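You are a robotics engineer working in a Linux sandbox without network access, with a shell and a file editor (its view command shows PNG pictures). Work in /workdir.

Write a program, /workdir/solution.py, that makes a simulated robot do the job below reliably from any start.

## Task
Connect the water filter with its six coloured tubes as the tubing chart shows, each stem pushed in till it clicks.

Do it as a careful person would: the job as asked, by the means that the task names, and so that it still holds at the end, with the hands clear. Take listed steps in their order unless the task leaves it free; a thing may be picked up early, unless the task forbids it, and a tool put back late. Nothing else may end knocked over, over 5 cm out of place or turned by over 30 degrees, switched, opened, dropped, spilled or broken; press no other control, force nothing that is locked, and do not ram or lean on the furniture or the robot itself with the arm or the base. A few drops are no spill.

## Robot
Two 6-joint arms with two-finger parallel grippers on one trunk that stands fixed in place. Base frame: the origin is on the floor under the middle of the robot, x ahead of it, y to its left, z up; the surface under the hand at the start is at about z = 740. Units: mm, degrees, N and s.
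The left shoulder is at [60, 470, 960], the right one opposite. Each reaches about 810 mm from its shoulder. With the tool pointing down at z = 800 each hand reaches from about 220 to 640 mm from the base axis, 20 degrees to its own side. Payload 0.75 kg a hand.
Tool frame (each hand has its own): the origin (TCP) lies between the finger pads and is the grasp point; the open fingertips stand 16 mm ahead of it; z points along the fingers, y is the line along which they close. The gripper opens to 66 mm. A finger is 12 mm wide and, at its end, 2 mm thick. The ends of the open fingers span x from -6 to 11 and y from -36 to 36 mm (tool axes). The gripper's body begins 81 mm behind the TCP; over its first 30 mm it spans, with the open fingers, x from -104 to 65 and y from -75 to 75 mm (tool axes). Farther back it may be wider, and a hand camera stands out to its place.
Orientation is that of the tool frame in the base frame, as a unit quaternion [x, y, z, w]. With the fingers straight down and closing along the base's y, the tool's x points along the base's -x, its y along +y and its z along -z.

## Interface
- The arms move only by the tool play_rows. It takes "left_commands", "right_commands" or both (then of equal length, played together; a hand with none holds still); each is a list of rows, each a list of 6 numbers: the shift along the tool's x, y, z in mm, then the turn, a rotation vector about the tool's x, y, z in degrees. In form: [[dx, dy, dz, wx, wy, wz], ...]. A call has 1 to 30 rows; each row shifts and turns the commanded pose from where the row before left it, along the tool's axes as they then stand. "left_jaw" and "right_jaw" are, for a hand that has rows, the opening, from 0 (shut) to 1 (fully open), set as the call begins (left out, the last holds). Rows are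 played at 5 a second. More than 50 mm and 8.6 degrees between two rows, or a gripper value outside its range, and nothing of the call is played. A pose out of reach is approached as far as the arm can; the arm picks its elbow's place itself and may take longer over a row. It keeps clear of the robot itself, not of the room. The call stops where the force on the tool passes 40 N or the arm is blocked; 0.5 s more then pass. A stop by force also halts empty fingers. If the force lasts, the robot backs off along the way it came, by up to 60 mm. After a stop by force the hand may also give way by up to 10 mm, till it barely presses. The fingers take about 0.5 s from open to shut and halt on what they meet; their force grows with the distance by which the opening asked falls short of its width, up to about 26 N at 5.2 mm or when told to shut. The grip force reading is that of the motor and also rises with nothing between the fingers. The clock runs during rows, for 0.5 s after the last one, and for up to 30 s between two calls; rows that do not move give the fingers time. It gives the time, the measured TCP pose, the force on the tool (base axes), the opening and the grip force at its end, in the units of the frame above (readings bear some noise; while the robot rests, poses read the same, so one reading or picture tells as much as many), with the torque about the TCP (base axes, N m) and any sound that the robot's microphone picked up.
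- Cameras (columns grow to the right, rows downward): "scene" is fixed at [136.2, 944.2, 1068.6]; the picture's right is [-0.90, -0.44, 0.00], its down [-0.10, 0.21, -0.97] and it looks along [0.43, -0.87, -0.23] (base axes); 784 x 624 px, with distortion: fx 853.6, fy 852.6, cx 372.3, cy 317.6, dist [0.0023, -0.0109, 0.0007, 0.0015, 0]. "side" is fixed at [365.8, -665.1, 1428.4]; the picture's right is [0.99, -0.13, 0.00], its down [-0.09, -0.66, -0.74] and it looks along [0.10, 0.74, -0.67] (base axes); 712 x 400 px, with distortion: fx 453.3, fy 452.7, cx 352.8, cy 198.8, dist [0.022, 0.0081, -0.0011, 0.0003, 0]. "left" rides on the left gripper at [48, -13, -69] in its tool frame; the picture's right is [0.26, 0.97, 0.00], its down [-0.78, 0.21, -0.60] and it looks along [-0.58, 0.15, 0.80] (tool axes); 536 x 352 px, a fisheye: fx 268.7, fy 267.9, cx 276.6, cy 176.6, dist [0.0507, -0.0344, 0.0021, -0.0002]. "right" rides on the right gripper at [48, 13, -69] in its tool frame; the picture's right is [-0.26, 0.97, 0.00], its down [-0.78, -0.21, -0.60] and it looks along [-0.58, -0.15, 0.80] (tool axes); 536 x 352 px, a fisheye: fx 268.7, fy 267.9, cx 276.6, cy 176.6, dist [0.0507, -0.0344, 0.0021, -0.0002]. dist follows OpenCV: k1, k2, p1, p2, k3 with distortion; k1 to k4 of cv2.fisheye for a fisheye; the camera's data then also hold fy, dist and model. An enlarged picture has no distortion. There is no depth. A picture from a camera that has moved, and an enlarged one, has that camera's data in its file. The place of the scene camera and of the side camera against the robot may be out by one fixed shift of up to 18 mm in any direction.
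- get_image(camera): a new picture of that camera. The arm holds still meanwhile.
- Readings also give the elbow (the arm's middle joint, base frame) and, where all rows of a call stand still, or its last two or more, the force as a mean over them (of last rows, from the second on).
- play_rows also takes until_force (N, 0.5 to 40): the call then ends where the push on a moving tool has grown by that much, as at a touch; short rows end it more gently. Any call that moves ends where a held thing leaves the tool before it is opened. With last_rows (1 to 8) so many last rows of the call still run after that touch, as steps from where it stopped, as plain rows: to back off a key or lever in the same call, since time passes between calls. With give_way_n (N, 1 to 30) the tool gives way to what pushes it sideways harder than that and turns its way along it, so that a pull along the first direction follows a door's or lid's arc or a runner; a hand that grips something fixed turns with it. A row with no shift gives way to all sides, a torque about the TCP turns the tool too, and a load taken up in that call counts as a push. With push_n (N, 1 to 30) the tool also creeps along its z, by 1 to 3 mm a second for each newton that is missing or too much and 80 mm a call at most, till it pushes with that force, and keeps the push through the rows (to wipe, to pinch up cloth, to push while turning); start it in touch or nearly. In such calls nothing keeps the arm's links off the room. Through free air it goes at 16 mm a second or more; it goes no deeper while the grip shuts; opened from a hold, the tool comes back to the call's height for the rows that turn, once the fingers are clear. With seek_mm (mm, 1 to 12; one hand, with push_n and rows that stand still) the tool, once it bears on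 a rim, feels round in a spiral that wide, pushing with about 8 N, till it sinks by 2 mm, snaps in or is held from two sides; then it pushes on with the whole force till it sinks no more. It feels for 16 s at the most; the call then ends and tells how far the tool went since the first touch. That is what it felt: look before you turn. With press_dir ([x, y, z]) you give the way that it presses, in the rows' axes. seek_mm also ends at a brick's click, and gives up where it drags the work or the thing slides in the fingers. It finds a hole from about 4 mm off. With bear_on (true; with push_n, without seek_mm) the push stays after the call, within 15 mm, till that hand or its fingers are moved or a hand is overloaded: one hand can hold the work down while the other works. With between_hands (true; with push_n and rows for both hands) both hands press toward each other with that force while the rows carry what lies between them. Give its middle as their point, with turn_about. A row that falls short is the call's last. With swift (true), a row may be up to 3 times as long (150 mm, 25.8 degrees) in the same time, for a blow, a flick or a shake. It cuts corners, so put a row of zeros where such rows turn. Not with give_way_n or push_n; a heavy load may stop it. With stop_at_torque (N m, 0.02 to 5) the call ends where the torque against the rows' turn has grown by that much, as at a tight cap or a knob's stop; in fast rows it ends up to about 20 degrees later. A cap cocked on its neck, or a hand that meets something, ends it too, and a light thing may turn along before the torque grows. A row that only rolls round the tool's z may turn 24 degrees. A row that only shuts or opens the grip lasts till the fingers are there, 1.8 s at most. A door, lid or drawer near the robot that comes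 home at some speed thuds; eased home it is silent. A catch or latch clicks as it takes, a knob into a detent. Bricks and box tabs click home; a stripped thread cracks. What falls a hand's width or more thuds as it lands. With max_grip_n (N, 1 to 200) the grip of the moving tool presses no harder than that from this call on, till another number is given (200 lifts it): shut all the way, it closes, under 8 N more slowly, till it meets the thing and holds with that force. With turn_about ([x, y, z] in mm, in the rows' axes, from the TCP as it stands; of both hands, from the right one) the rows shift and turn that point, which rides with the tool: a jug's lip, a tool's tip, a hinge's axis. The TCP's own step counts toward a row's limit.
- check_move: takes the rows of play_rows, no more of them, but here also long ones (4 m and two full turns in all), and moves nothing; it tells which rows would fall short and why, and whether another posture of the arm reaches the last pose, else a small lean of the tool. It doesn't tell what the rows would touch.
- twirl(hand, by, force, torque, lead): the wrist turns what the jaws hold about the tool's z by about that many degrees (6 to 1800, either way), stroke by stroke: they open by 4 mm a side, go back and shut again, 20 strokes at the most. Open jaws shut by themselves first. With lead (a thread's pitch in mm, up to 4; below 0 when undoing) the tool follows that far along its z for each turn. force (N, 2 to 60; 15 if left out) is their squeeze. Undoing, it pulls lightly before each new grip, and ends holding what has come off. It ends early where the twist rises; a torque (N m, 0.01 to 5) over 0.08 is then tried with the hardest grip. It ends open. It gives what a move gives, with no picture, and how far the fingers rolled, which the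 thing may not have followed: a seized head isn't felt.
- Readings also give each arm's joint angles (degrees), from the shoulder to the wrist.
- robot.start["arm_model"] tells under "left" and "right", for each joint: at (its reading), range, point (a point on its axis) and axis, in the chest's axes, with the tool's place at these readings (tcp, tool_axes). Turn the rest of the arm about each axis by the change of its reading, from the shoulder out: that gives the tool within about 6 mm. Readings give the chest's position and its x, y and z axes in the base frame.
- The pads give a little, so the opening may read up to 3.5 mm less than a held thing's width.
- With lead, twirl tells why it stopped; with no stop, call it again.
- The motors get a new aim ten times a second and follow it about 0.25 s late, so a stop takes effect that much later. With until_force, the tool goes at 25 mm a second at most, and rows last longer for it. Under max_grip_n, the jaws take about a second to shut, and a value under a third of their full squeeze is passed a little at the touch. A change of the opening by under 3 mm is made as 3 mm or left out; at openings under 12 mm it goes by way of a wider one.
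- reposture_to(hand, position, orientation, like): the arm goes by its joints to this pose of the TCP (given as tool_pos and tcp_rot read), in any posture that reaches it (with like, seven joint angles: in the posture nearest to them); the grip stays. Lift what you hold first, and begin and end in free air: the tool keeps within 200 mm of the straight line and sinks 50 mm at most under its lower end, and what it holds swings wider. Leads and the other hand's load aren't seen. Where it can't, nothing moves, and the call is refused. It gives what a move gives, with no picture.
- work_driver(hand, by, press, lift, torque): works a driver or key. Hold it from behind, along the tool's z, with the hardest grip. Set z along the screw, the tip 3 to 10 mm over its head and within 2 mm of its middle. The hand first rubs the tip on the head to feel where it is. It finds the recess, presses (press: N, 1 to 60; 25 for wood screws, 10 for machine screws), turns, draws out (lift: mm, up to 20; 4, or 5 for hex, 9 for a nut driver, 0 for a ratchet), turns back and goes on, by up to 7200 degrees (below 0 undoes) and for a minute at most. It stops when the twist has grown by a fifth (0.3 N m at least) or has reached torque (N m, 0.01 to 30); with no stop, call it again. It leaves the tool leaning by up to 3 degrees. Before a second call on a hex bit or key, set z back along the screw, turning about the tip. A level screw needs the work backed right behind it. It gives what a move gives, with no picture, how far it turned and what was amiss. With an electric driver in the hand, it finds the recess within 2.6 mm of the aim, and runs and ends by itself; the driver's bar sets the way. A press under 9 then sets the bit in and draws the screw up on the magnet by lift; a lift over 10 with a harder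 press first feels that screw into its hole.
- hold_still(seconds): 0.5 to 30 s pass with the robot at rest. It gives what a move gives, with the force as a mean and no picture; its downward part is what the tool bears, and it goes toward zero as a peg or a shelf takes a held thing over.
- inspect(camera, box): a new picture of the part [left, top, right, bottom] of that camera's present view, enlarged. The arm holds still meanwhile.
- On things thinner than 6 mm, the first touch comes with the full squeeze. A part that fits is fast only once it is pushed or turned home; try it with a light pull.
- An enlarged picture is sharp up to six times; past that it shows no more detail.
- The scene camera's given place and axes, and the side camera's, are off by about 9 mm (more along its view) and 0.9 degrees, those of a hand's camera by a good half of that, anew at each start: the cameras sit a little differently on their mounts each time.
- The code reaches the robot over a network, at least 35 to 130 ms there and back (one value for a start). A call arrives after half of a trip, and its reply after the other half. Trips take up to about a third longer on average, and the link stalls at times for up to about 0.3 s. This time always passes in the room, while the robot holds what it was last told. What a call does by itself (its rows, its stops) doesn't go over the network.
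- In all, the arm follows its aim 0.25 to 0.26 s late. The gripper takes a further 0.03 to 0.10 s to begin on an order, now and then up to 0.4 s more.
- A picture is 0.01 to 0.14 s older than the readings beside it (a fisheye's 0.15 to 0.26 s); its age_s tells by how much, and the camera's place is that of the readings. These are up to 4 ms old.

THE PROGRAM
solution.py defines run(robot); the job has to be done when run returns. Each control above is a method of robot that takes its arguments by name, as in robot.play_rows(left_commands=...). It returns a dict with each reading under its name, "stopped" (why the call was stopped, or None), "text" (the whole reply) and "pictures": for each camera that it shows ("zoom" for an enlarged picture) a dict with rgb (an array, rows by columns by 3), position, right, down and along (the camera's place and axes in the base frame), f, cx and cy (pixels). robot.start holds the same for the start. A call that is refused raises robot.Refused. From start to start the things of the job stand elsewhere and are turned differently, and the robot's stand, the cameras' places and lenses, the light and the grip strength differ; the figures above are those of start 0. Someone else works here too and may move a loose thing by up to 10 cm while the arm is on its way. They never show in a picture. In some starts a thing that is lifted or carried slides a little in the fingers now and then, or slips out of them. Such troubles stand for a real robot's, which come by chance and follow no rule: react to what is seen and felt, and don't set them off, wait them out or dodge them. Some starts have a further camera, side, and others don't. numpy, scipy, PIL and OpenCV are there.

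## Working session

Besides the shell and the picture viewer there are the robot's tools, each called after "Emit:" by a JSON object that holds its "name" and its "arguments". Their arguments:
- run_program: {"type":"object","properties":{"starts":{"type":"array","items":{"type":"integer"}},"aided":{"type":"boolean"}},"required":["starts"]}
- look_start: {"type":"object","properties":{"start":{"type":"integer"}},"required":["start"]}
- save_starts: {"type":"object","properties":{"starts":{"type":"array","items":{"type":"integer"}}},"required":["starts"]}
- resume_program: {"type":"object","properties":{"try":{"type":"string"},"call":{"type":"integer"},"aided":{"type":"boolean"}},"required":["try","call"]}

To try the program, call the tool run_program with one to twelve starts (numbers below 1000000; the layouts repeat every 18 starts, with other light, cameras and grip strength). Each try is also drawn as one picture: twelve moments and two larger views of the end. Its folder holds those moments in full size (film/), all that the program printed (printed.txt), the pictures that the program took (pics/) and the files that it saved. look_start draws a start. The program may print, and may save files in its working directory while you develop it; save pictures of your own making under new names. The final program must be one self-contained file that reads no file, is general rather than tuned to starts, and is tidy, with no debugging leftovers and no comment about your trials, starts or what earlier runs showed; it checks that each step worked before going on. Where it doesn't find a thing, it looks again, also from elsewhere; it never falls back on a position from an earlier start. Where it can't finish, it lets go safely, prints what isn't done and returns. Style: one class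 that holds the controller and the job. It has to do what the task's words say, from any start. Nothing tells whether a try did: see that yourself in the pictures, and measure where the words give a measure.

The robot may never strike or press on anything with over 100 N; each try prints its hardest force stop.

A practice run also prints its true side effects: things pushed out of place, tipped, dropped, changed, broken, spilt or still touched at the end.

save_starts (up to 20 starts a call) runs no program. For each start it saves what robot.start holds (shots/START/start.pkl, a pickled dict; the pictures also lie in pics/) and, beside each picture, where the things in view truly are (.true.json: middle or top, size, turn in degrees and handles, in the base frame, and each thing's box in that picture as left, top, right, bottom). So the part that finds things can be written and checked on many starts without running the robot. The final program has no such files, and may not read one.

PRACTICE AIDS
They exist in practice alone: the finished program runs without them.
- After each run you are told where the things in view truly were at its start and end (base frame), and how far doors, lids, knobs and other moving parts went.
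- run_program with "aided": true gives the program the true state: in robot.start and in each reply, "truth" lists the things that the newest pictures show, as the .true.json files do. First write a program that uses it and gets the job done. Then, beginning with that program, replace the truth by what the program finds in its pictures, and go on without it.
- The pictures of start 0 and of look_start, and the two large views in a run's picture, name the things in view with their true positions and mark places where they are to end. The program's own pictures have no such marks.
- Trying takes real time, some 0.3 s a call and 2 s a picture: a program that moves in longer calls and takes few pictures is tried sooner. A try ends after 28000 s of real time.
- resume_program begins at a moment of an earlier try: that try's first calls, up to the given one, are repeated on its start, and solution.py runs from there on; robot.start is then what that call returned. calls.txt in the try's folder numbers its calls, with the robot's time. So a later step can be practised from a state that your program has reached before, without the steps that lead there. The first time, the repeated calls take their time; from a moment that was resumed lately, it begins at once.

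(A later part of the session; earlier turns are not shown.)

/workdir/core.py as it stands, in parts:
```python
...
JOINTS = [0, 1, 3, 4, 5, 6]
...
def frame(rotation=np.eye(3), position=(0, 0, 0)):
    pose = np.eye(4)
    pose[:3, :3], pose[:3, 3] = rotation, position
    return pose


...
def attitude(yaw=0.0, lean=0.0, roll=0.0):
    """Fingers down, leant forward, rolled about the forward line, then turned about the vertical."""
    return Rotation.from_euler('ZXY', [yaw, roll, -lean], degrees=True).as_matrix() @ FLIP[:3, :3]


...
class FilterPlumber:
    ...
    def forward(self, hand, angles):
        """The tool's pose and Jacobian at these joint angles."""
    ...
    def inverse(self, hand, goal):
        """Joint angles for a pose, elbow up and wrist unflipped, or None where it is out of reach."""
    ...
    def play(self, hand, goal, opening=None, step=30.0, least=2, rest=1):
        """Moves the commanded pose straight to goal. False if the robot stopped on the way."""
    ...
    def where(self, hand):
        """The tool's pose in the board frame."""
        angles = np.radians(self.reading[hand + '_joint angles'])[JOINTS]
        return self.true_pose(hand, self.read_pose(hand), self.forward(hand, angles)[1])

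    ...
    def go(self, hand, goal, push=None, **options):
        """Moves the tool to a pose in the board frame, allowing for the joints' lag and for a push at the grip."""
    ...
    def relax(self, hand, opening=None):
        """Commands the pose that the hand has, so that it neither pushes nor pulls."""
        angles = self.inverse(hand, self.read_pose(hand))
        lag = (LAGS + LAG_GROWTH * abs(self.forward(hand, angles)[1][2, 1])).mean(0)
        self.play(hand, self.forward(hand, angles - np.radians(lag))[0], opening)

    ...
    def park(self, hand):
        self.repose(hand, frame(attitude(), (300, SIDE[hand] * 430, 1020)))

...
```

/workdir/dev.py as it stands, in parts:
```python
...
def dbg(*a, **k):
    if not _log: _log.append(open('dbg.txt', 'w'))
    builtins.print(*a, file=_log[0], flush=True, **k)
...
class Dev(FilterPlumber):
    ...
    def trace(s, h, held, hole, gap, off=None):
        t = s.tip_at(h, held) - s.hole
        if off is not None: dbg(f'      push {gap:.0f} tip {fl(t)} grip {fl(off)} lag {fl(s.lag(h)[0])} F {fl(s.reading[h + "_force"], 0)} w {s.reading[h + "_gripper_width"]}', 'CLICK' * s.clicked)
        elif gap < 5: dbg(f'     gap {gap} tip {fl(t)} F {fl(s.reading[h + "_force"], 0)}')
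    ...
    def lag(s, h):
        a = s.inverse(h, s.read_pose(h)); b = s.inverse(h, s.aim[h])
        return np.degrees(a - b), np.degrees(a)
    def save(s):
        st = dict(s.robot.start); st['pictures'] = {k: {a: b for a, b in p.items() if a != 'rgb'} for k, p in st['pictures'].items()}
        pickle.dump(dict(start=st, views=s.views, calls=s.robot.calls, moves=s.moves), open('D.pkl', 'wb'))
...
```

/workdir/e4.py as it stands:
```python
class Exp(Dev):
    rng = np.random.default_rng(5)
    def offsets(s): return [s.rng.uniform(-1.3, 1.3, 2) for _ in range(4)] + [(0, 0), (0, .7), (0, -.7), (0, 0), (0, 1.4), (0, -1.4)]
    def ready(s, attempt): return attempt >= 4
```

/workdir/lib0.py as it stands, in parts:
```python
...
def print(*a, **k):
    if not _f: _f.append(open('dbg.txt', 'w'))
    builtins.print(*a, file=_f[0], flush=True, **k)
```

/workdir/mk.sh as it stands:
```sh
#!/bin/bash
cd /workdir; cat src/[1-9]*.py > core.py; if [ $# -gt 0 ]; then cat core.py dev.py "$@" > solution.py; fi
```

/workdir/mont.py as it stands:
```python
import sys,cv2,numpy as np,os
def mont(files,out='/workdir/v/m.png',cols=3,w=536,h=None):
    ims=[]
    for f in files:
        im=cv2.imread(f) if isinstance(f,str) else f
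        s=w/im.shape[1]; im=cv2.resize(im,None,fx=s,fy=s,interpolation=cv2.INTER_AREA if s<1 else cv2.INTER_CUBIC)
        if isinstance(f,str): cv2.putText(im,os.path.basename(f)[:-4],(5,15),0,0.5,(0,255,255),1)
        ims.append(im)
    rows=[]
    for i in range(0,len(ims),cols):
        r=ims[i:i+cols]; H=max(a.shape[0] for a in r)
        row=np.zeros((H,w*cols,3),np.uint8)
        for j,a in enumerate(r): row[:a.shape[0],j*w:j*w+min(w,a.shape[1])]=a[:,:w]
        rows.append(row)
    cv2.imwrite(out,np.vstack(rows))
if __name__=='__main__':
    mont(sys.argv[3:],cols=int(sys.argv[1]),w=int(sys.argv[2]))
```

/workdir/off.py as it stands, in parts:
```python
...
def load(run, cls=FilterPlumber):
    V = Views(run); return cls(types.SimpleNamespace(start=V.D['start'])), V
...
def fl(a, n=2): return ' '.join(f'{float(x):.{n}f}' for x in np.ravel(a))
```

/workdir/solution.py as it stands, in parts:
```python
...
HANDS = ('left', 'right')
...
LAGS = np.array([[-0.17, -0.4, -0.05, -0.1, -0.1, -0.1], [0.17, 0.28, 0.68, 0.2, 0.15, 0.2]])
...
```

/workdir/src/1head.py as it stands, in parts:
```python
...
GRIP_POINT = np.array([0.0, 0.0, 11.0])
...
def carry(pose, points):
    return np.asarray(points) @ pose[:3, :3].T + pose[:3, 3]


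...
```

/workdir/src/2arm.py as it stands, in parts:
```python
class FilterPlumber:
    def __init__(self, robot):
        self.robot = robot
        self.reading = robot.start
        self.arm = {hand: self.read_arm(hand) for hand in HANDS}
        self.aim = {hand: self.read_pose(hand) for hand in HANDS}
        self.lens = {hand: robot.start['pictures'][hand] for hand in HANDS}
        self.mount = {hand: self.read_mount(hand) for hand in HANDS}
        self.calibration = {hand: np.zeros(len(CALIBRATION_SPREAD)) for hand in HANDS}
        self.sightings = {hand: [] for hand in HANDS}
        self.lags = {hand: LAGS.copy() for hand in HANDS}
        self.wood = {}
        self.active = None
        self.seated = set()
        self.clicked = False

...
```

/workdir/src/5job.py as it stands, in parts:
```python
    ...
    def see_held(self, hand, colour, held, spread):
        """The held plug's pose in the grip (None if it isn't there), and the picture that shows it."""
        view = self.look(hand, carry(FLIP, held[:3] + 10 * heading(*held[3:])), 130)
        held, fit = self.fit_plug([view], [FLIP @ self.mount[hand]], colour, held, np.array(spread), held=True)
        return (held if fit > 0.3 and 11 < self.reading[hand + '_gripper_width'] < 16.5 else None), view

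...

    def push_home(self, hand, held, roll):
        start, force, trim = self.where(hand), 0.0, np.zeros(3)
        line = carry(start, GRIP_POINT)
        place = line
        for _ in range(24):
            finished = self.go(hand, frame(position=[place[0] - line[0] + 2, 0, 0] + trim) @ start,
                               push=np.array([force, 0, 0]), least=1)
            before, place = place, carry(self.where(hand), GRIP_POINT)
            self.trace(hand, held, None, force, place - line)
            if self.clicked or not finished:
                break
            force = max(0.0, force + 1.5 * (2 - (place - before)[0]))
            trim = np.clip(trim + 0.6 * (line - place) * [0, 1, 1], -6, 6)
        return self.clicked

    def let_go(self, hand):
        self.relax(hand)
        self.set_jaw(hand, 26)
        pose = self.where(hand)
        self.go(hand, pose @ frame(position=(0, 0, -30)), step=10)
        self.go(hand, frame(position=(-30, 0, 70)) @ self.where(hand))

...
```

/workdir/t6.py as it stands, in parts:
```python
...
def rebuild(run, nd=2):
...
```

```bash
cd /workdir && python3 - <<'EOF'
s = open('src/2arm.py').read()
s = s.replace("        self.lags = {hand: LAGS.copy() for hand in HANDS}\n", "        self.rising = {hand: np.ones(6, bool) for hand in HANDS}\n        self.extra_lag = {hand: np.zeros(6) for hand in HANDS}\n")
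open('src/2arm.py', 'w').write(s)
EOF
./mk.sh e4.py; python3 -m pyflakes solution.py 2>/dev/null | head; grep -n "settle\|nudge\|self.lags" solution.py
```

```text
(no output)
```

Emit:
{"name": "run_program", "arguments": {"starts": [0], "aided": true}}

```text
start 0: the program ran to its end; ended at 999 s after 794 calls; force stops 16, the hardest at 47 N; side effects: none; picture: runs/018_start0/film.png
truly, at the start (base frame, mm): red tube middle [316.0, 342.0, 746.0]; red stem plug middle [403.0, 299.0, 748.0], turned -134.0 degrees; red stem plug middle [390.0, 277.0, 748.0], turned -114.0 degrees; white tube middle [353.0, 393.0, 744.0]; white stem plug middle [422.0, 472.0, 747.0], turned -61.0 degrees; white stem plug middle [457.0, 405.0, 747.0], turned -64.0 degrees; green tube middle [376.0, 125.0, 744.0]; green stem plug middle [475.0, 94.0, 747.0], turned -127.0 degrees; green stem plug middle [434.0, 39.0, 747.0], turned -127.0 degrees; blue tube middle [318.0, 249.0, 744.0]; blue stem plug middle [436.0, 248.0, 747.0], turned -107.0 degrees; blue stem plug middle [416.0, 183.0, 747.0], turned -107.0 degrees; black tube middle [372.0, -50.0, 744.0]; black stem plug middle [467.0, -9.0, 747.0], turned -86.0 degrees; black stem plug middle [472.0, -77.0, 747.0], turned -86.0 degrees; yellow tube middle [370.0, -295.0, 752.0]
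truly, at the end (base frame, mm): red tube middle [414.0, 431.0, 765.0]; red stem plug middle [517.0, 420.0, 785.0], turned 92.0 degrees; red stem plug middle [488.0, 419.0, 799.0], turned 58.0 degrees; white tube middle [439.0, 310.0, 780.0]; white stem plug middle [511.0, 432.0, 800.0], turned -31.0 degrees; white stem plug middle [515.0, 215.0, 785.0], turned -91.0 degrees; green tube middle [391.0, 143.0, 758.0]; green stem plug middle [513.0, 165.0, 785.0], turned -90.0 degrees; green stem plug middle [435.0, 39.0, 748.0], turned -127.0 degrees; blue tube middle [406.0, 21.0, 756.0]; blue stem plug middle [512.0, 45.0, 785.0], turned -90.0 degrees; blue stem plug middle [505.0, 63.0, 748.0], turned -58.0 degrees; black tube middle [414.0, -58.0, 757.0]; black stem plug middle [503.0, -3.0, 748.0], turned -80.0 degrees; black stem plug middle [517.0, -85.0, 785.0], turned -90.0 degrees; yellow tube middle [417.0, -265.0, 767.0]
seated 1 missing [0, 1, 2, 3, 4, 5, 6, 7, 9, 10]
```

```bash
cd /workdir && grep -v "^  v\|hole\|gap 4" runs/018_start0/dbg.txt | head -120 | cut -c1-150
```

```text
fingers left 0.73 -0.1 -2.5 -6.8
cal left 29 0.12 0.35 520.0 420.5 737.3 | -0.0 -0.0 -0.1 0.3 -0.0 -0.3 -0.0 | 3.6 -0.5 0.5 0.0 0.6 3.1
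fingers right 0.75 3.0 -2.5 -0.8
cal right 28 0.12 0.45 518.3 421.9 743.7 | 0.0 0.0 -0.3 -0.3 -0.3 0.6 0.3 | 2.6 -0.4 0.1 0.6 0.4 -4.4
 plan 10 ('5.0', 'right', '10.0 0.0 0.0')
TAKE right yellow -129.9 -651.8 7.6 10.0 0.0 call 45
INSERT right yellow 10 call 57
     gap -1 tip 0.8 0.4 1.4 F -12 -7 2
     gap -5 tip 3.8 0.1 -0.7 F -13 -8 1
     gap -1 tip 1.3 -0.3 -0.5 F -12 -6 2
     gap -5 tip 4.2 -0.0 -0.5 F -13 -7 2
     gap -1 tip 0.8 -0.7 -0.3 F -12 -7 2
     gap -5 tip 4.2 0.1 -0.8 F -13 -7 2
     gap -1 tip 1.2 -0.2 -0.5 F -13 -7 3
     gap -5 tip 2.4 0.4 -0.8 F -17 -9 5
     gap -1 tip 1.4 -0.1 0.2 F -12 -6 2
     gap -5 tip 3.8 0.0 -1.0 F -12 -8 2
      push 0 tip 5.1 -0.1 -0.8 grip 1.3 -0.0 0.2 lag 0.3 0.1 1.0 -0.2 -0.2 0.6 F -15 -9 4 w 13.7 
      push 1 tip 5.6 0.0 -0.9 grip 1.7 -0.0 0.2 lag 0.4 0.2 1.0 0.1 0.1 0.4 F -17 -9 4 w 13.7 
      push 3 tip 6.6 0.1 -1.0 grip 2.8 -0.0 0.3 lag 0.6 0.6 0.6 0.5 0.8 -0.1 F -14 -5 4 w 13.7 
      push 5 tip 7.5 0.0 -1.0 grip 3.7 0.0 0.3 lag 0.7 0.6 0.8 0.7 0.8 -0.1 F -18 -6 3 w 13.7 
      push 6 tip 8.8 0.2 -0.9 grip 5.0 0.1 0.4 lag 0.9 0.7 1.0 0.8 0.7 -0.1 F -18 -5 1 w 13.7 
      push 7 tip 10.5 0.1 -1.2 grip 6.6 0.1 0.1 lag 1.1 0.8 1.0 0.8 0.6 0.1 F -21 -6 1 w 13.7 
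      push 8 tip 11.3 0.2 -0.8 grip 7.4 0.2 0.4 lag 1.2 0.7 1.2 0.8 0.6 0.2 F -25 -7 2 w 13.7 
      push 10 tip 11.5 0.2 -0.9 grip 7.7 0.2 0.4 lag 1.5 0.9 1.3 0.8 0.9 0.1 F -22 -3 2 w 13.7 
      push 12 tip 11.7 0.2 -0.9 grip 7.9 0.2 0.4 lag 1.8 1.0 1.3 1.2 1.1 0.0 F -27 -4 2 w 13.7 
      push 15 tip 11.9 0.1 -1.2 grip 8.1 0.1 0.1 lag 2.1 1.2 1.6 1.5 1.2 -0.1 F -29 -3 0 w 13.7 
      push 18 tip 12.2 0.1 -1.2 grip 8.4 0.1 0.1 lag 2.5 1.5 1.6 1.6 1.4 -0.1 F -32 -3 -1 w 13.7 
      push 20 tip 12.4 0.1 -1.2 grip 8.6 0.1 0.1 lag 2.8 1.6 1.9 1.6 1.4 0.2 F -34 -2 -1 w 13.7 
   STOP 118 stopped in row 2 (right hand): the force on the tool passed its limit at 40 N (the readings are from after the stop); the commanded pose i
      push 23 tip 12.4 -0.1 -1.2 grip 8.6 0.1 0.1 lag 0.0 0.0 0.0 0.0 0.0 0.0 F 2 1 2 w 13.7 
RESULT yellow 10 False call 118
 plan 6 ('14.3', 'left', '10.0 0.0 15.0')
 plan 9 None
TAKE left blue -91.0 -169.0 7.1 10.0 0.0 call 133
INSERT left blue 6 call 145
     gap -1 tip 1.4 -1.6 1.2 F -14 12 2
     gap -5 tip 1.2 -3.5 -0.4 F -20 15 3
     gap -1 tip 1.3 0.4 -0.3 F -14 12 2
     gap -5 tip 4.3 -0.1 -0.8 F -15 13 2
     gap -1 tip 1.0 0.8 0.1 F -14 13 3
     gap -5 tip 3.8 0.1 -0.8 F -4 2 1
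     gap -1 tip 1.8 1.8 0.8 F -14 12 2
     gap -5 tip 2.8 0.1 -0.7 F -15 13 2
     gap -1 tip 0.9 -0.3 -0.1 F -5 3 2
     gap -5 tip 4.3 -0.3 -0.7 F -15 13 1
      push 0 tip 5.7 -0.3 -0.8 grip 1.4 0.0 -0.1 lag 0.3 0.5 0.9 -0.7 0.0 0.6 F -18 16 4 w 13.7 
      push 1 tip 6.3 -0.1 -0.9 grip 2.0 0.2 -0.0 lag 0.5 0.6 0.9 -0.3 0.4 0.2 F -17 13 4 w 13.7 
      push 3 tip 9.7 -0.2 -0.7 grip 5.4 0.0 0.1 lag 0.7 0.9 0.6 0.1 0.4 0.1 F -2 -3 3 w 13.7 
      push 1 tip 9.8 -0.2 -0.8 grip 5.5 0.1 0.2 lag 0.4 0.5 0.9 -0.0 0.5 0.3 F -20 16 3 w 13.7 
      push 4 tip 10.8 -0.4 -1.1 grip 6.5 0.1 -0.1 lag 0.9 0.8 1.0 0.5 0.5 -0.4 F -17 11 3 w 13.7 
      push 5 tip 11.3 -0.3 -1.0 grip 7.0 -0.0 -0.0 lag 1.3 0.8 1.2 0.5 0.5 0.1 F -19 10 3 w 13.7 
      push 8 tip 11.6 -0.3 -1.0 grip 7.3 -0.0 -0.0 lag 1.8 1.0 1.1 0.6 0.9 0.1 F -21 10 2 w 13.7 
      push 10 tip 12.0 -0.1 -1.1 grip 7.7 0.2 -0.1 lag 2.4 1.2 1.2 0.8 1.0 0.1 F -31 14 0 w 13.7 
      push 13 tip 12.3 -0.3 -1.2 grip 8.0 0.1 -0.1 lag 2.8 1.5 1.0 1.1 1.4 -0.1 F -20 0 1 w 13.7 
      push 15 tip 12.6 0.0 -1.5 grip 8.3 0.4 -0.4 lag 3.4 1.6 1.4 1.4 1.3 -0.3 F -31 8 -1 w 13.7 
      push 18 tip 12.9 0.1 -1.5 grip 8.6 0.4 -0.4 lag 3.9 1.7 1.7 1.7 1.2 -0.3 F -26 1 -0 w 13.7 
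   STOP 205 stopped in row 2 (left hand): the force on the tool passed its limit at 40 N (the readings are from after the stop); the commanded pose is
      push 20 tip 12.8 -0.0 -1.4 grip 8.5 0.2 -0.2 lag 0.0 0.0 0.0 0.0 0.0 0.0 F -1 -0 2 w 13.7 
RESULT blue 6 False call 205
 plan 6 ('5.0', 'left', '15.0 0.0 10.0')
TAKE left blue -85.7 -298.6 7.5 15.0 0.0 call 219
INSERT left blue 6 call 231
   STOP 239 stopped in row 2 (left hand): the force on the tool passed its limit at 40 N (the readings are from after the stop); the commanded pose is
RESULT blue 6 False call 240
 plan 6 ('12.5', 'left', '15.0 5.0 10.0')
TAKE left blue -26.3 -348.4 7.0 15.0 5.0 call 254
   STOP 263 stopped in row 2 (left hand): the force on the tool passed its limit at 47 N (the readings are from after the stop); the commanded pose is
 plan 7 ('10.0', 'right', '15.0 0.0 20.0')
 plan 8 ('0.0', 'right', '15.0 0.0 0.0')
TAKE right black -56.2 -497.5 7.0 15.0 0.0 call 273
INSERT right black 8 call 285
     gap -1 tip 1.4 0.3 1.4 F -14 -13 1
     gap -5 tip 1.4 2.0 0.1 F -16 -12 4
     gap -1 tip 1.6 -0.1 0.6 F -12 -12 2
     gap -5 tip 4.4 -0.2 -0.6 F -5 -3 2
     gap -1 tip 1.4 1.2 -1.0 F -8 -8 2
     gap -5 tip 2.6 1.1 -1.4 F -17 -16 3
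     gap -1 tip 0.4 1.2 -1.4 F -12 -12 1
     gap -5 tip 2.1 1.2 -1.3 F -17 -14 4
     gap -1 tip 0.5 1.0 -0.1 F -14 -13 2
     gap -5 tip 2.5 0.4 -0.8 F -16 -15 3
     gap -1 tip 0.2 0.6 1.3 F -13 -13 1
     gap -5 tip 2.3 0.7 -1.3 F -17 -15 4
     gap -1 tip 1.2 0.3 -0.5 F -13 -13 2
     gap -5 tip 4.9 -0.1 -1.1 F -14 -14 2
      push 0 tip 6.1 -0.0 -1.1 grip 1.2 0.1 0.1 lag 0.0 1.0 0.5 0.1 0.0 0.4 F -16 -13 2 w 13.7 
      push 1 tip 7.9 0.2 -1.1 grip 2.9 0.2 0.2 lag 0.2 1.3 0.1 0.4 0.4 -0.1 F -16 -14 2 w 13.7 
      push 2 tip 10.0 -0.1 -0.9 grip 5.0 -0.1 0.4 lag 0.2 1.3 0.1 0.5 0.5 -0.1 F -17 -13 3 w 13.7 
      push 1 tip 11.0 -0.1 -1.0 grip 6.1 -0.1 0.3 lag 0.3 1.2 0.2 0.5 0.6 -0.1 F -19 -15 3 w 13.7 
      push 3 tip 12.4 -0.1 -1.0 grip 7.4 -0.0 0.4 lag 0.5 1.4 -0.0 0.7 0.9 -0.1 F -11 -4 4 w 13.7 
      push 4 tip 13.5 0.1 -1.1 grip 8.6 0.2 0.3 lag 0.7 1.3 0.3 0.7 0.7 0.1 F -23 -16 5 w 13.7 
      push 5 tip 14.4 0.2 -0.9 grip 9.5 0.3 0.5 lag 1.0 1.3 0.4 0.8 0.8 -0.0 F -25 -15 4 w 13.7 
      push 7 tip 15.9 -0.2 -0.8 grip 10.9 -0.1 0.5 lag 1.3 1.4 0.5 0.9 0.6 -0.0 F -16 -4 3 w 13.7 
      push 8 tip 17.6 -0.0 -0.8 grip 12.7 -0.0 0.6 lag 1.4 1.4 0.5 1.2 0.7 -0.2 F -26 -14 2 w 13.7 CLICK
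RESULT black 8 True call 360
 plan 7 ('15.0', 'right', '25.0 0.0 10.0')
TAKE right black -24.6 -423.8 7.1 25.0 0.0 call 366
 plan 4 ('0.0', 'left', '15.0 0.0 0.0')
TAKE left green -61.8 -344.2 7.2 15.0 0.0 call 396
INSERT left green 4 call 408
     gap -1 tip 1.1 -0.2 -0.5 F -11 8 1
     gap -5 tip 3.1 -0.0 -1.4 F -16 10 5
     gap -1 tip 1.2 -1.1 -0.4 F -11 8 2
     gap -5 tip 2.7 -0.5 -1.3 F -18 11 4
     gap -1 tip 1.3 0.4 -0.5 F -12 8 2
     gap -5 tip 4.2 0.5 -0.6 F -12 8 3
     gap -1 tip 1.2 -0.6 0.8 F -12 9 3
     gap -5 tip 2.9 0.1 -1.2 F -17 11 3
     gap -1 tip 1.1 -0.2 -0.1 F -12 8 1
     gap -5 tip 4.6 0.2 -0.7 F -14 9 2
      push 0 tip 5.4 0.1 -1.0 grip 0.8 -0.1 -0.2 lag 0.2 0.2 1.0 0.0 -0.1 0.3 F -14 10 4 w 13.7 
      push 2 tip 6.4 -0.2 -1.0 grip 1.8 -0.3 -0.0 lag 0.5 0.6 0.6 0.5 0.5 -0.2 F -12 6 3 w 13.7 
      push 3 tip 6.9 -0.1 -0.9 grip 2.2 -0.3 -0.0 lag 0.8 0.5 0.9 0.5 0.3 0.0 F -17 8 3 w 13.7 
      push 6 tip 7.6 0.1 -0.8 grip 2.9 -0.1 0.1 lag 1.1 0.7 1.0 0.6 0.4 0.0 F -18 8 0 w 13.7 
      push 8 tip 9.2 0.1 -0.9 grip 4.6 -0.0 -0.0 lag 1.3 1.0 0.9 0.9 0.5 -0.3 F -18 5 -0 w 13.7 
      push 8 tip 10.8 0.0 -0.8 grip 6.1 -0.1 0.1 lag 1.3 0.8 1.2 1.1 0.1 -0.4 F -21 7 -2 w 13.7 
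      push 9 tip 11.1 0.2 -0.8 grip 6.5 0.1 0.1 lag 1.6 0.8 1.4 1.0 0.3 -0.1 F -16 2 0 w 13.7 
      push 11 tip 11.9 0.1 -0.9 grip 7.3 -0.1 0.1 lag 1.9 1.2 1.2 1.2 0.8 -0.1 F -27 8 -1 w 13.7 
      push 13 tip 12.1 0.0 -1.0 grip 7.5 -0.1 0.1 lag 2.2 1.2 1.4 1.5 0.8 -0.3 F -26 5 -0 w 13.7 
```

```bash
cd /workdir && grep -v "^  v\|hole\|gap \|plan" runs/018_start0/dbg.txt | tail -n +62 | cut -c1-130 | awk '/push/{ if ($4>10.4) print; next} {print}' | head -70; cat > t12.py <<'EOF'
from t6 import *
import sys
o, V = rebuild(sys.argv[1]); c, _ = load(sys.argv[1])
pushn = {m[7] for m in V.D['moves']}
A = []; Y = []; base = None; segs = []
for p, a in zip(o, o[1:]):
    if a['w'] < 15 and a['h'] == p['h'] and abs(a['q'] - p['q']).max() < .7 and np.linalg.norm(a['F']) > 8 and abs(a['q'] - a['qc']).max() > .2:
        if not segs or segs[-1][-1] is not p: segs.append([p])
        segs[-1].append(a)
for mode in ('inv', 'pinv'):
    A = []; Y = []
    for sg in segs:
        if len(sg) < 7: continue
        J = c.forward(sg[0]['h'], np.radians(sg[-1]['q']))[1].copy(); J[:3] /= 1000
        M = np.linalg.inv(J.T)[:3] if mode == 'inv' else np.linalg.pinv(J[:3].T)
        L = np.array([(a['q'] + a['qj']) / 2 - a['qc'] for a in sg]); F = np.array([a['F'] for a in sg]); L -= L.mean(0); F -= F.mean(0)
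        for l, f in zip(L, F): A.append(M * l); Y.append(f)
    A = np.vstack(A); Y = np.concatenate(Y); K = np.linalg.lstsq(A, Y, rcond=None)[0]; print(mode, len(Y) // 3, 'K', K, 'res', (A @ K - Y).reshape(-1, 3).std(0))
EOF
python3 t12.py runs/018_start0
```

```text
      push 8 tip 10.8 0.0 -0.8 grip 6.1 -0.1 0.1 lag 1.3 0.8 1.2 1.1 0.1 -0.4 F -21 7 -2 w 13.7 
      push 9 tip 11.1 0.2 -0.8 grip 6.5 0.1 0.1 lag 1.6 0.8 1.4 1.0 0.3 -0.1 F -16 2 0 w 13.7 
      push 11 tip 11.9 0.1 -0.9 grip 7.3 -0.1 0.1 lag 1.9 1.2 1.2 1.2 0.8 -0.1 F -27 8 -1 w 13.7 
      push 13 tip 12.1 0.0 -1.0 grip 7.5 -0.1 0.1 lag 2.2 1.2 1.4 1.5 0.8 -0.3 F -26 5 -0 w 13.7 
      push 16 tip 12.4 0.2 -1.0 grip 7.8 -0.0 0.1 lag 2.6 1.4 1.5 1.7 1.0 -0.2 F -34 6 -3 w 13.7 
      push 18 tip 12.6 0.2 -1.1 grip 7.9 0.0 -0.0 lag 3.0 1.6 1.6 2.1 1.1 -0.6 F -28 1 -2 w 13.7 
      push 21 tip 13.1 0.3 -1.1 grip 8.4 0.0 -0.0 lag 3.4 1.8 1.7 2.4 1.1 -0.4 F -22 -4 -2 w 13.7 
      push 23 tip 13.5 0.3 -1.2 grip 8.8 0.2 -0.1 lag 3.7 1.9 1.9 2.5 1.2 -0.7 F -38 3 -4 w 13.7 
   STOP 470 stopped in row 2 (left hand): the force on the tool passed its limit at 40 N (the readings are from after the stop); t
      push 26 tip 13.2 0.1 -1.2 grip 8.6 -0.0 -0.0 lag 0.0 0.0 0.0 0.0 0.0 0.0 F -4 1 2 w 13.7 
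RESULT green 4 False call 470
TAKE left green -91.8 -376.0 7.1 15.0 0.0 call 484
TAKE left green -91.6 -375.4 7.2 15.0 0.0 call 501
TAKE left white -70.8 -18.9 8.0 10.0 0.0 call 510
INSERT left white 3 call 522
      push 9 tip 10.7 0.5 -0.4 grip 6.6 0.3 -0.0 lag 1.2 0.9 1.2 1.0 0.6 -0.2 F -24 6 -1 w 13.7 
      push 11 tip 11.1 0.5 -0.3 grip 7.0 0.3 0.1 lag 1.5 1.0 1.4 1.1 0.7 -0.2 F -24 6 -1 w 13.7 
      push 13 tip 11.5 0.3 -0.3 grip 7.4 0.1 0.1 lag 1.9 1.3 1.4 1.3 1.0 -0.2 F -29 5 -2 w 13.7 
      push 16 tip 12.8 0.2 -0.2 grip 8.7 -0.1 0.3 lag 2.1 1.6 1.1 1.5 1.5 -0.2 F -13 -5 0 w 13.7 
      push 17 tip 13.1 0.3 -0.2 grip 9.0 -0.0 0.2 lag 2.3 1.5 1.5 1.5 1.2 -0.2 F -31 2 -1 w 13.7 
      push 20 tip 13.3 0.6 -0.0 grip 9.2 0.2 0.4 lag 2.7 1.7 1.7 1.6 1.4 0.0 F -30 2 -4 w 13.7 
      push 22 tip 14.3 0.3 -0.2 grip 10.2 0.0 0.2 lag 2.9 1.9 1.8 2.0 1.4 -0.3 F -31 1 -5 w 13.7 
      push 24 tip 14.7 0.3 -0.2 grip 10.6 0.0 0.2 lag 3.1 1.9 2.0 2.1 1.4 -0.3 F -34 1 -5 w 13.7 
   STOP 585 stopped in row 2 (left hand): the force on the tool passed its limit at 40 N (the readings are from after the stop); t
      push 26 tip 15.2 0.4 0.1 grip 11.1 -0.0 0.6 lag 0.0 0.0 0.0 0.0 0.0 0.0 F 2 -1 2 w 13.7 
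RESULT white 3 False call 585
TAKE left white -46.6 -97.4 7.6 15.0 0.0 call 597
INSERT left white 2 call 609
RESULT white 2 False call 613
TAKE left white -30.1 -127.7 8.2 15.0 0.0 call 625
INSERT left white 2 call 637
RESULT white 2 False call 641
TAKE left red -139.9 -142.0 7.5 10.0 0.0 call 647
INSERT left red 0 call 659
   STOP 730 stopped in row 2 (left hand): the force on the tool passed its limit at 40 N (the readings are from after the stop); t
RESULT red 0 False call 730
TAKE left red -25.9 75.3 7.5 10.0 0.0 call 742
INSERT left red 0 call 754
   STOP 760 stopped in row 2 (left hand): the force on the tool passed its limit at 40 N (the readings are from after the stop); t
   STOP 762 stopped in row 3 (left hand): the force on the tool passed its limit at 40 N (the readings are from after the stop); t
   STOP 765 stopped in row 2 (left hand): the force on the tool passed its limit at 46 N (the readings are from after the stop); t
   STOP 766 stopped in row 3 (left hand): the force on the tool passed its limit at 40 N (the readings are from after the stop); t
   STOP 771 stopped in row 2 (left hand): the force on the tool passed its limit at 40 N (the readings are from after the stop); t
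   STOP 773 stopped in row 3 (left hand): the force on the tool passed its limit at 40 N (the readings are from after the stop); t
   STOP 774 stopped in row 3 (left hand): the force on the tool passed its limit at 40 N (the readings are from after the stop); t
   STOP 775 stopped in row 3 (left hand): the force on the tool passed its limit at 40 N (the readings are from after the stop); t
   STOP 780 stopped in row 2 (left hand): the force on the tool passed its limit at 40 N (the readings are from after the stop); t
RESULT red 0 False call 781
inv 73 K [ 2.5   0.75  2.23 -1.47 -0.68 -0.22] res [3.68 2.48 1.36]
pinv 73 K [   2.62    3.4     5.55    2.59    2.61 5089.6 ] res [3.38 2.42 1.08]
```

```bash
cd /workdir && cat > e5.py <<'EOF'
class Exp(Dev):
    def work(s):
        rng = np.random.default_rng(1); s.park('left'); s.park('right')
        for h, y in (('right', -500), ('left', 580)):
            base = frame(attitude(0, 15), (400, y, 790))
            s.play(h, frame(position=(0, 0, 80)) @ base, 0); s.play(h, base)
            for k in range(40):
                s.play(h, frame(position=(0, 0, -4)) @ s.aim[h], least=1, rest=2)
                if s.reading[h + '_force'][2] > 16: break
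            q0 = s.inverse(h, s.aim[h]); R = []
            for i in range(60):
                d = np.radians(rng.uniform(-1, 1, 6) * [1, 1.2, .5, .8, .7, .5])
                if not s.play(h, s.forward(h, q0 + d)[0], least=2, rest=5): break
                qj = np.array(s.reading[h + '_joint angles'])[JOINTS]; lag, q = s.lag(h)
                R.append(np.r_[lag + (qj - q) / 2, s.reading[h + '_mean force'], s.reading[h + '_torque'], q])
            R = np.array(R); np.save(h + '.npy', R)
            s.play(h, frame(position=(0, 0, 80)) @ base); s.park(h)
EOF
./mk.sh e5.py
```

```text
(no output)
```

Emit:
{"name": "run_program", "arguments": {"starts": [0,7], "aided": true}}

```text
start 0: the program ran to its end; ended at 163 s after 88 calls; force stops 1, the hardest at 40 N; side effects: none; picture: runs/019_start0/film.png
truly, at the start (base frame, mm): red tube middle [316.0, 342.0, 746.0]; red stem plug middle [403.0, 299.0, 748.0], turned -134.0 degrees; red stem plug middle [390.0, 277.0, 748.0], turned -114.0 degrees; white tube middle [353.0, 393.0, 744.0]; white stem plug middle [422.0, 472.0, 747.0], turned -61.0 degrees; white stem plug middle [457.0, 405.0, 747.0], turned -64.0 degrees; green tube middle [376.0, 125.0, 744.0]; green stem plug middle [475.0, 94.0, 747.0], turned -127.0 degrees; green stem plug middle [434.0, 39.0, 747.0], turned -127.0 degrees; blue tube middle [318.0, 249.0, 744.0]; blue stem plug middle [436.0, 248.0, 747.0], turned -107.0 degrees; blue stem plug middle [416.0, 183.0, 747.0], turned -107.0 degrees; black tube middle [372.0, -50.0, 744.0]; black stem plug middle [467.0, -9.0, 747.0], turned -86.0 degrees; black stem plug middle [472.0, -77.0, 747.0], turned -86.0 degrees; yellow tube middle [370.0, -295.0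, 752.0]
truly, at the end (base frame, mm): red tube middle [316.0, 342.0, 746.0]; red stem plug middle [403.0, 299.0, 748.0], turned -134.0 degrees; red stem plug middle [390.0, 277.0, 748.0], turned -114.0 degrees; white tube middle [353.0, 393.0, 744.0]; white stem plug middle [422.0, 472.0, 747.0], turned -61.0 degrees; white stem plug middle [457.0, 405.0, 747.0], turned -64.0 degrees; green tube middle [376.0, 125.0, 744.0]; green stem plug middle [475.0, 94.0, 747.0], turned -127.0 degrees; green stem plug middle [434.0, 39.0, 747.0], turned -127.0 degrees; blue tube middle [318.0, 249.0, 744.0]; blue stem plug middle [436.0, 248.0, 747.0], turned -107.0 degrees; blue stem plug middle [416.0, 183.0, 747.0], turned -107.0 degrees; black tube middle [372.0, -50.0, 744.0]; black stem plug middle [467.0, -9.0, 747.0], turned -86.0 degrees; black stem plug middle [472.0, -77.0, 747.0], turned -86.0 degrees; yellow tube middle [370.0, -295.0, 752.0]
seated 0 missing [0, 1, 2, 3, 4, 5, 6, 7, 8, 9, 10]

start 7: the program ran to its end; ended at 260 s after 138 calls; force stops 1, the hardest at 43 N; side effects: none; picture: runs/019_start7/film.png
truly, at the start (base frame, mm): red tube middle [395.0, 296.0, 748.0]; red stem plug middle [495.0, 290.0, 747.0], turned -113.0 degrees; red stem plug middle [481.0, 245.0, 748.0], turned -102.0 degrees; white tube middle [313.0, 371.0, 745.0]; white stem plug middle [415.0, 422.0, 747.0], turned -83.0 degrees; white stem plug middle [401.0, 299.0, 749.0], turned -110.0 degrees; green tube middle [362.0, 53.0, 744.0]; green stem plug middle [464.0, 78.0, 747.0], turned -96.0 degrees; green stem plug middle [456.0, 10.0, 747.0], turned -95.0 degrees; blue tube middle [403.0, 268.0, 744.0]; blue stem plug middle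 [523.0, 245.0, 747.0], turned -116.0 degrees; blue stem plug middle [482.0, 184.0, 747.0], turned -118.0 degrees; black tube middle [269.0, 7.0, 746.0]; black stem plug middle [352.0, 74.0, 748.0], turned -72.0 degrees; black stem plug middle [376.0, -21.0, 747.0], turned -86.0 degrees; yellow tube middle [428.0, -276.0, 752.0]
truly, at the end (base frame, mm): red tube middle [395.0, 296.0, 748.0]; red stem plug middle [495.0, 290.0, 747.0], turned -113.0 degrees; red stem plug middle [481.0, 245.0, 748.0], turned -102.0 degrees; white tube middle [313.0, 371.0, 745.0]; white stem plug middle [415.0, 422.0, 747.0], turned -83.0 degrees; white stem plug middle [401.0, 299.0, 749.0], turned -110.0 degrees; green tube middle [362.0, 53.0, 744.0]; green stem plug middle [464.0, 78.0, 747.0], turned -96.0 degrees; green stem plug middle [456.0, 10.0, 747.0], turned -95.0 degrees; blue tube middle [403.0, 268.0, 744.0]; blue stem plug middle [523.0, 245.0, 747.0], turned -116.0 degrees; blue stem plug middle [482.0, 184.0, 747.0], turned -118.0 degrees; black tube middle [269.0, 7.0, 746.0]; black stem plug middle [352.0, 74.0, 748.0], turned -72.0 degrees; black stem plug middle [376.0, -21.0, 747.0], turned -86.0 degrees; yellow tube middle [428.0, -276.0, 752.0]
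seated 0 missing [0, 1, 2, 3, 4, 5, 6, 7, 8, 9, 10]
```

```bash
cd /workdir && cat > t13.py <<'EOF'
from off import *
for run in sorted(glob.glob('runs/019*')):
    c, V = load(run)
    for h in HANDS:
        R = np.load(f'{run}/{h}.npy'); L, F, T, q = R[:, :6], R[:, 6:9], R[:, 9:12], R[:, 12:]
        J = c.forward(h, np.radians(q.mean(0)))[1].copy(); J[:3] /= 1000
        X = np.c_[L, np.ones(len(L))]; A = np.linalg.lstsq(X, np.c_[F, T], rcond=None)[0]
        print(run, h, len(R), 'res', fl((X @ A - np.c_[F, T]).std(0)), 'lag sd', fl(L.std(0)))
        if run.endswith('t0') and h == 'right': print(A[:6].T); print(np.linalg.inv(J.T)[:3]); print(np.linalg.pinv(J[:3].T))
        for nm, M in (('inv', np.linalg.inv(J.T)[:3]), ('pinv', np.linalg.pinv(J[:3].T))):
            K = (A[:5, :3].T * M[:, :5]).sum(0) / (M[:, :5] ** 2).sum(0); print('  ', nm, fl(K), 'miss', fl(np.linalg.norm(A[:5, :3].T - M[:, :5] * K, axis=0)))
EOF
python3 t13.py
```

```text
runs/019_start0 left 60 res 1.41 1.00 2.12 0.13 0.18 0.07 lag sd 0.56 0.64 0.23 0.57 0.36 0.66
   inv 2.20 2.89 3.40 -0.09 0.74 miss 1.54 1.42 0.58 2.16 6.22
   pinv 2.65 2.86 4.39 4.64 4.06 miss 1.22 0.12 6.27 1.20 2.35Traceback (most recent call last):
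  File "/workdir/t13.py", line 5, in <module>
    R = np.load(f'{run}/{h}.npy'); L, F, T, q = R[:, :6], R[:, 6:9], R[:, 9:12], R[:, 12:]
                                                ~^^^^^^^
IndexError: too many indices for array: array is 1-dimensional, but 2 were indexed
```

```bash
cd /workdir && sed -i 's/R = np.load(f.{run}\/{h}.npy.);/R = np.load(f"{run}\/{h}.npy")\n        if len(R) < 20: print(run, h, len(R)); continue\n        pass;/; s/run.endswith(.t0.) and h == .right./h == "left"/' t13.py && python3 t13.py; cat runs/019_start0/dbg.txt | cut -c1-200; python3 -c "
import numpy as np; np.set_printoptions(precision=2, suppress=True, linewidth=200); R=np.load('runs/019_start0/left.npy'); print(R[:12,:12]); print(R[:,12:].std(0))"
```

```text
runs/019_start0 left 60 res 1.41 1.00 2.12 0.13 0.18 0.07 lag sd 0.56 0.64 0.23 0.57 0.36 0.66
[[  2.55   3.78 -12.17   1.74  -3.26  -0.1 ]
 [ -6.65   0.95  -4.75  -0.85  -1.69  -0.46]
 [ -1.54 -10.14  -0.2   -1.07   5.69  -1.12]
 [ -0.     0.01   0.28  -0.12  -0.23  -0.1 ]
 [ -0.15  -0.09  -0.26  -0.01   0.35  -0.07]
 [ -0.09   0.01   0.12   0.21  -0.04   0.25]]
[[ 1.16  1.63 -3.58 -3.3   1.65  4.48]
 [-3.03  0.63 -1.37  1.34  1.18 -4.16]
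 [-0.   -3.3   0.11 -3.97  3.    4.11]]
[[ 1.15  1.31 -2.25  0.24 -0.98 -0.  ]
 [-2.45  0.37 -0.56 -0.32 -0.75  0.  ]
 [-0.17 -3.55  1.18 -0.06  0.96  0.  ]]
   inv 2.20 2.89 3.40 -0.09 0.74 miss 1.54 1.42 0.58 2.16 6.22
   pinv 2.65 2.86 4.39 4.64 4.06 miss 1.22 0.12 6.27 1.20 2.35
runs/019_start0 right 0
runs/019_start7 left 60 res 1.67 1.04 2.16 0.13 0.17 0.07 lag sd 0.54 0.64 0.24 0.60 0.30 0.59
[[  3.52   3.55 -14.39   0.58  -2.89  -1.18]
 [ -5.8    0.77  -4.9   -1.98  -0.86  -1.5 ]
 [ -0.96 -10.39   1.61  -0.57   5.99  -0.63]
 [ -0.09   0.05   0.25  -0.02  -0.24   0.04]
 [ -0.05  -0.12  -0.21  -0.12   0.38  -0.18]
 [ -0.1   -0.     0.11   0.22  -0.04   0.26]]
[[ 1.16  1.63 -3.59 -3.72  1.62  4.9 ]
 [-3.02  0.62 -1.37  1.33  1.22 -4.13]
 [ 0.   -3.29  0.13 -4.52  2.94  4.67]]
[[ 1.16  1.32 -2.29  0.24 -0.95 -0.  ]
 [-2.41  0.37 -0.55 -0.29 -0.77  0.  ]
 [-0.18 -3.52  1.2  -0.06  0.93 -0.  ]]
   inv 2.07 2.92 3.97 -0.06 0.93 miss 1.55 1.77 1.24 2.10 5.83
   pinv 2.54 2.91 5.39 5.19 3.80 miss 0.84 0.44 5.60 0.84 3.29
runs/019_start7 right 49 res 1.76 0.69 1.80 0.06 0.23 0.06 lag sd 0.63 0.65 0.21 0.88 0.36 1.04
   inv 2.20 2.70 4.36 -0.31 0.97 miss 1.28 1.18 3.47 1.79 5.38
   pinv 2.63 2.65 4.98 4.37 3.88 miss 1.16 0.45 10.53 2.08 3.26
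   STOP 14 stopped in row 4 (right hand): the force on the tool passed its limit at 40 N (the readings are from after the stop); the commanded pose is now the measured one
[[ -0.77   0.01   0.2   -0.29   0.26   0.07  -7.12   1.36  15.88   0.25   0.04   0.02]
 [  0.17  -0.82   0.37  -0.85   1.11   0.55 -13.57  -7.03  24.73   0.04   0.18  -0.06]
 [  0.41   0.37  -0.01  -0.54   0.57   0.69  -1.45  -4.55  14.31  -0.08   0.24  -0.08]
 [ -0.73  -0.73   0.3   -2.13   0.64   2.07 -12.54   1.88  25.08  -0.18   0.52   0.1 ]
 [ -0.11   0.7    0.18  -1.77   0.3    1.59  -7.54  -1.1    9.8    0.15  -0.06   0.07]
 [  0.83  -0.27   0.29  -0.6    0.25   1.41  -7.18  -9.44  15.15   0.02  -0.14   0.24]
 [ -0.23   0.39  -0.05  -1.47   0.34   1.69  -1.93   2.02  15.27  -0.16   0.43  -0.14]
 [  0.43  -0.95   0.23  -0.33   0.57   0.25  -7.58  -6.11  26.03  -0.2    0.39  -0.11]
 [  0.36   0.72  -0.01  -0.94  -0.08   1.57   1.32  -4.13   3.05   0.1   -0.28   0.12]
 [ -0.1    0.92   0.16  -0.01   0.02  -0.08   1.22  -0.32   1.91  -0.1    0.21  -0.08]
 [ -0.    -0.53   0.11  -0.54   0.65   0.46  -6.08  -1.9   22.33  -0.25   0.53  -0.16]
 [ -0.95  -0.02   0.31  -1.08  -0.19   1.02  -7.4    4.88  15.6    0.09   0.16   0.13]]
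[0.21 0.06 0.11 0.82 0.31 0.75]
```

```bash
cd /workdir && sed -i 's/^STIFFNESS = .*/STIFFNESS = np.array([2500, 2900, 3700, 1300, 2300, 300])  # N mm per degree/' src/1head.py && python3 - <<'EOF'
s = open('src/5job.py').read()
a = s.index('    def push_home(self'); b = s.index('    def let_go(self')
s = s[:a] + '''    def push_home(self, hand, held, roll):
        start, force, trim, stalled = self.where(hand), 0.0, np.zeros(3), 0
        line = place = carry(start, GRIP_POINT)
        for _ in range(36):
            angle, sway = 2.4 * stalled, 1.6 * np.sqrt(stalled)
            finished = self.go(hand, frame(position=[place[0] - line[0] + 2, 0, 0] + trim) @ start,
                               push=np.array([force, sway * np.cos(angle), sway * np.sin(angle)]), least=1, rest=3)
            before, place = place, carry(self.where(hand), GRIP_POINT)
            self.trace(hand, held, None, force, place - line)
            if self.clicked or not finished:
                break
            force = max(0.0, force + 1.5 * (1.6 - (place - before)[0]))
            if force > 17:
                force, stalled = 17, stalled + 1
            trim = np.clip(trim + 0.5 * (line - place) * [0, 1, 1], -3, 3)
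        return self.clicked

''' + s[b:]
open('src/5job.py', 'w').write(s)
s = open('dev.py').read()
s = s.replace('''F {fl(s.reading[h + "_force"], 0)} w {s.reading[h + "_gripper_width"]}\'''', '''F {fl(s.reading.get(h + "_mean force", s.reading[h + "_force"]), 0)}\'''')
open('dev.py', 'w').write(s)
EOF
cat > e4.py <<'EOF'
CHART = {'yellow': (10,), 'black': (8,), 'green': (4,), 'white': (3,), 'red': (0,)}
class Exp(Dev):
    def offsets(s): return [(0, 0), (0, .7), (0, -.7), (0, 0), (0, 1.4), (0, -1.4)]
    def ready(s, attempt): return True
    def push_home(s, h, held, roll):
        r = super().push_home(h, held, roll); s.relax(h); s.see_held(h, s.colour, held, [1, .3, 1, .02, .1]); s.truths(); return True
    def insert(s, h, colour, held, port, roll): s.colour = colour; return super().insert(h, colour, held, port, roll)
    def truths(s): dbg('   truth', [(x['centre'], x['yaw'], x['tilt']) for x in s.robot.truth or [] if x['name'] == s.colour + ' stem plug' and x['centre'][2] > 770])
EOF
./mk.sh e4.py
```

```text
(no output)
```

Emit:
{"name": "run_program", "arguments": {"starts": [0,7], "aided": true}}

```text
start 0: the program ran to its end; ended at 340 s after 272 calls; force stops 1, the hardest at 40 N; side effects: none; picture: runs/020_start0/film.png
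truly, at the start (base frame, mm): red tube middle [316.0, 342.0, 746.0]; red stem plug middle [403.0, 299.0, 748.0], turned -134.0 degrees; red stem plug middle [390.0, 277.0, 748.0], turned -114.0 degrees; white tube middle [353.0, 393.0, 744.0]; white stem plug middle [422.0, 472.0, 747.0], turned -61.0 degrees; white stem plug middle [457.0, 405.0, 747.0], turned -64.0 degrees; green tube middle [376.0, 125.0, 744.0]; green stem plug middle [475.0, 94.0, 747.0], turned -127.0 degrees; green stem plug middle [434.0, 39.0, 747.0], turned -127.0 degrees; blue tube middle [318.0, 249.0, 744.0]; blue stem plug middle [436.0, 248.0, 747.0], turned -107.0 degrees; blue stem plug middle [416.0, 183.0, 747.0], turned -107.0 degrees; black tube middle [372.0, -50.0, 744.0]; black stem plug middle [467.0, -9.0, 747.0], turned -86.0 degrees; black stem plug middle [472.0, -77.0, 747.0], turned -86.0 degrees; yellow tube middle [370.0, -295.0, 752.0]
truly, at the end (base frame, mm): red tube middle [421.0, 400.0, 774.0]; red stem plug middle [501.0, 444.0, 797.0], turned 132.0 degrees; red stem plug middle [510.0, 420.0, 784.0], turned 89.0 degrees; white tube middle [413.0, 247.0, 760.0]; white stem plug middle [503.0, 300.0, 748.0], turned -81.0 degrees; white stem plug middle [516.0, 216.0, 785.0], turned -91.0 degrees; green tube middle [412.0, 190.0, 759.0]; green stem plug middle [503.0, 229.0, 748.0], turned -90.0 degrees; green stem plug middle [516.0, 165.0, 785.0], turned -89.0 degrees; blue tube middle [316.0, 249.0, 744.0]; blue stem plug middle [435.0, 252.0, 747.0], turned -105.0 degrees; blue stem plug middle [416.0, 183.0, 747.0], turned -107.0 degrees; black tube middle [413.0, -113.0, 758.0]; black stem plug middle [516.0, -85.0, 785.0], turned -90.0 degrees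; black stem plug middle [503.0, -161.0, 748.0], turned -97.0 degrees; yellow tube middle [419.0, -264.0, 766.0]
seated 5 missing [1, 2, 5, 6, 7, 9]

start 7: the program ran to its end; ended at 285 s after 232 calls; force stops 1, the hardest at 40 N; side effects: none; picture: runs/020_start7/film.png
truly, at the start (base frame, mm): red tube middle [395.0, 296.0, 748.0]; red stem plug middle [495.0, 290.0, 747.0], turned -113.0 degrees; red stem plug middle [481.0, 245.0, 748.0], turned -102.0 degrees; white tube middle [313.0, 371.0, 745.0]; white stem plug middle [415.0, 422.0, 747.0], turned -83.0 degrees; white stem plug middle [401.0, 299.0, 749.0], turned -110.0 degrees; green tube middle [362.0, 53.0, 744.0]; green stem plug middle [464.0, 78.0, 747.0], turned -96.0 degrees; green stem plug middle [456.0, 10.0, 747.0], turned -95.0 degrees; blue tube middle [403.0, 268.0, 744.0]; blue stem plug middle [523.0, 245.0, 747.0], turned -116.0 degrees; blue stem plug middle [482.0, 184.0, 747.0], turned -118.0 degrees; black tube middle [269.0, 7.0, 746.0]; black stem plug middle [352.0, 74.0, 748.0], turned -72.0 degrees; black stem plug middle [376.0, -21.0, 747.0], turned -86.0 degrees; yellow tube middle [428.0, -276.0, 752.0]
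truly, at the end (base frame, mm): red tube middle [434.0, 395.0, 762.0]; red stem plug middle [566.0, 420.0, 785.0], turned -89.0 degrees; red stem plug middle [443.0, 270.0, 748.0], turned -154.0 degrees; white tube middle [290.0, 367.0, 746.0]; white stem plug middle [401.0, 395.0, 748.0], turned -94.0 degrees; white stem plug middle [364.0, 286.0, 748.0], turned -116.0 degrees; green tube middle [438.0, 129.0, 757.0]; green stem plug middle [565.0, 165.0, 785.0], turned -90.0 degrees; green stem plug middle [462.0, 6.0, 748.0], turned -146.0 degrees; blue tube middle [389.0, 283.0, 744.0]; blue stem plug middle [506.0, 266.0, 747.0], turned -117.0 degrees; blue stem plug middle [472.0, 194.0, 747.0], turned -121.0 degrees; black tube middle [304.0, 64.0, 744.0]; black stem plug middle [410.0, 122.0, 750.0], turned -80.0 degrees; black stem plug middle [386.0, -20.0, 747.0], turned -115.0 degrees; yellow tube middle [469.0, -263.0, 766.0]
seated 3 missing [1, 2, 3, 5, 6, 7, 8, 9]
```

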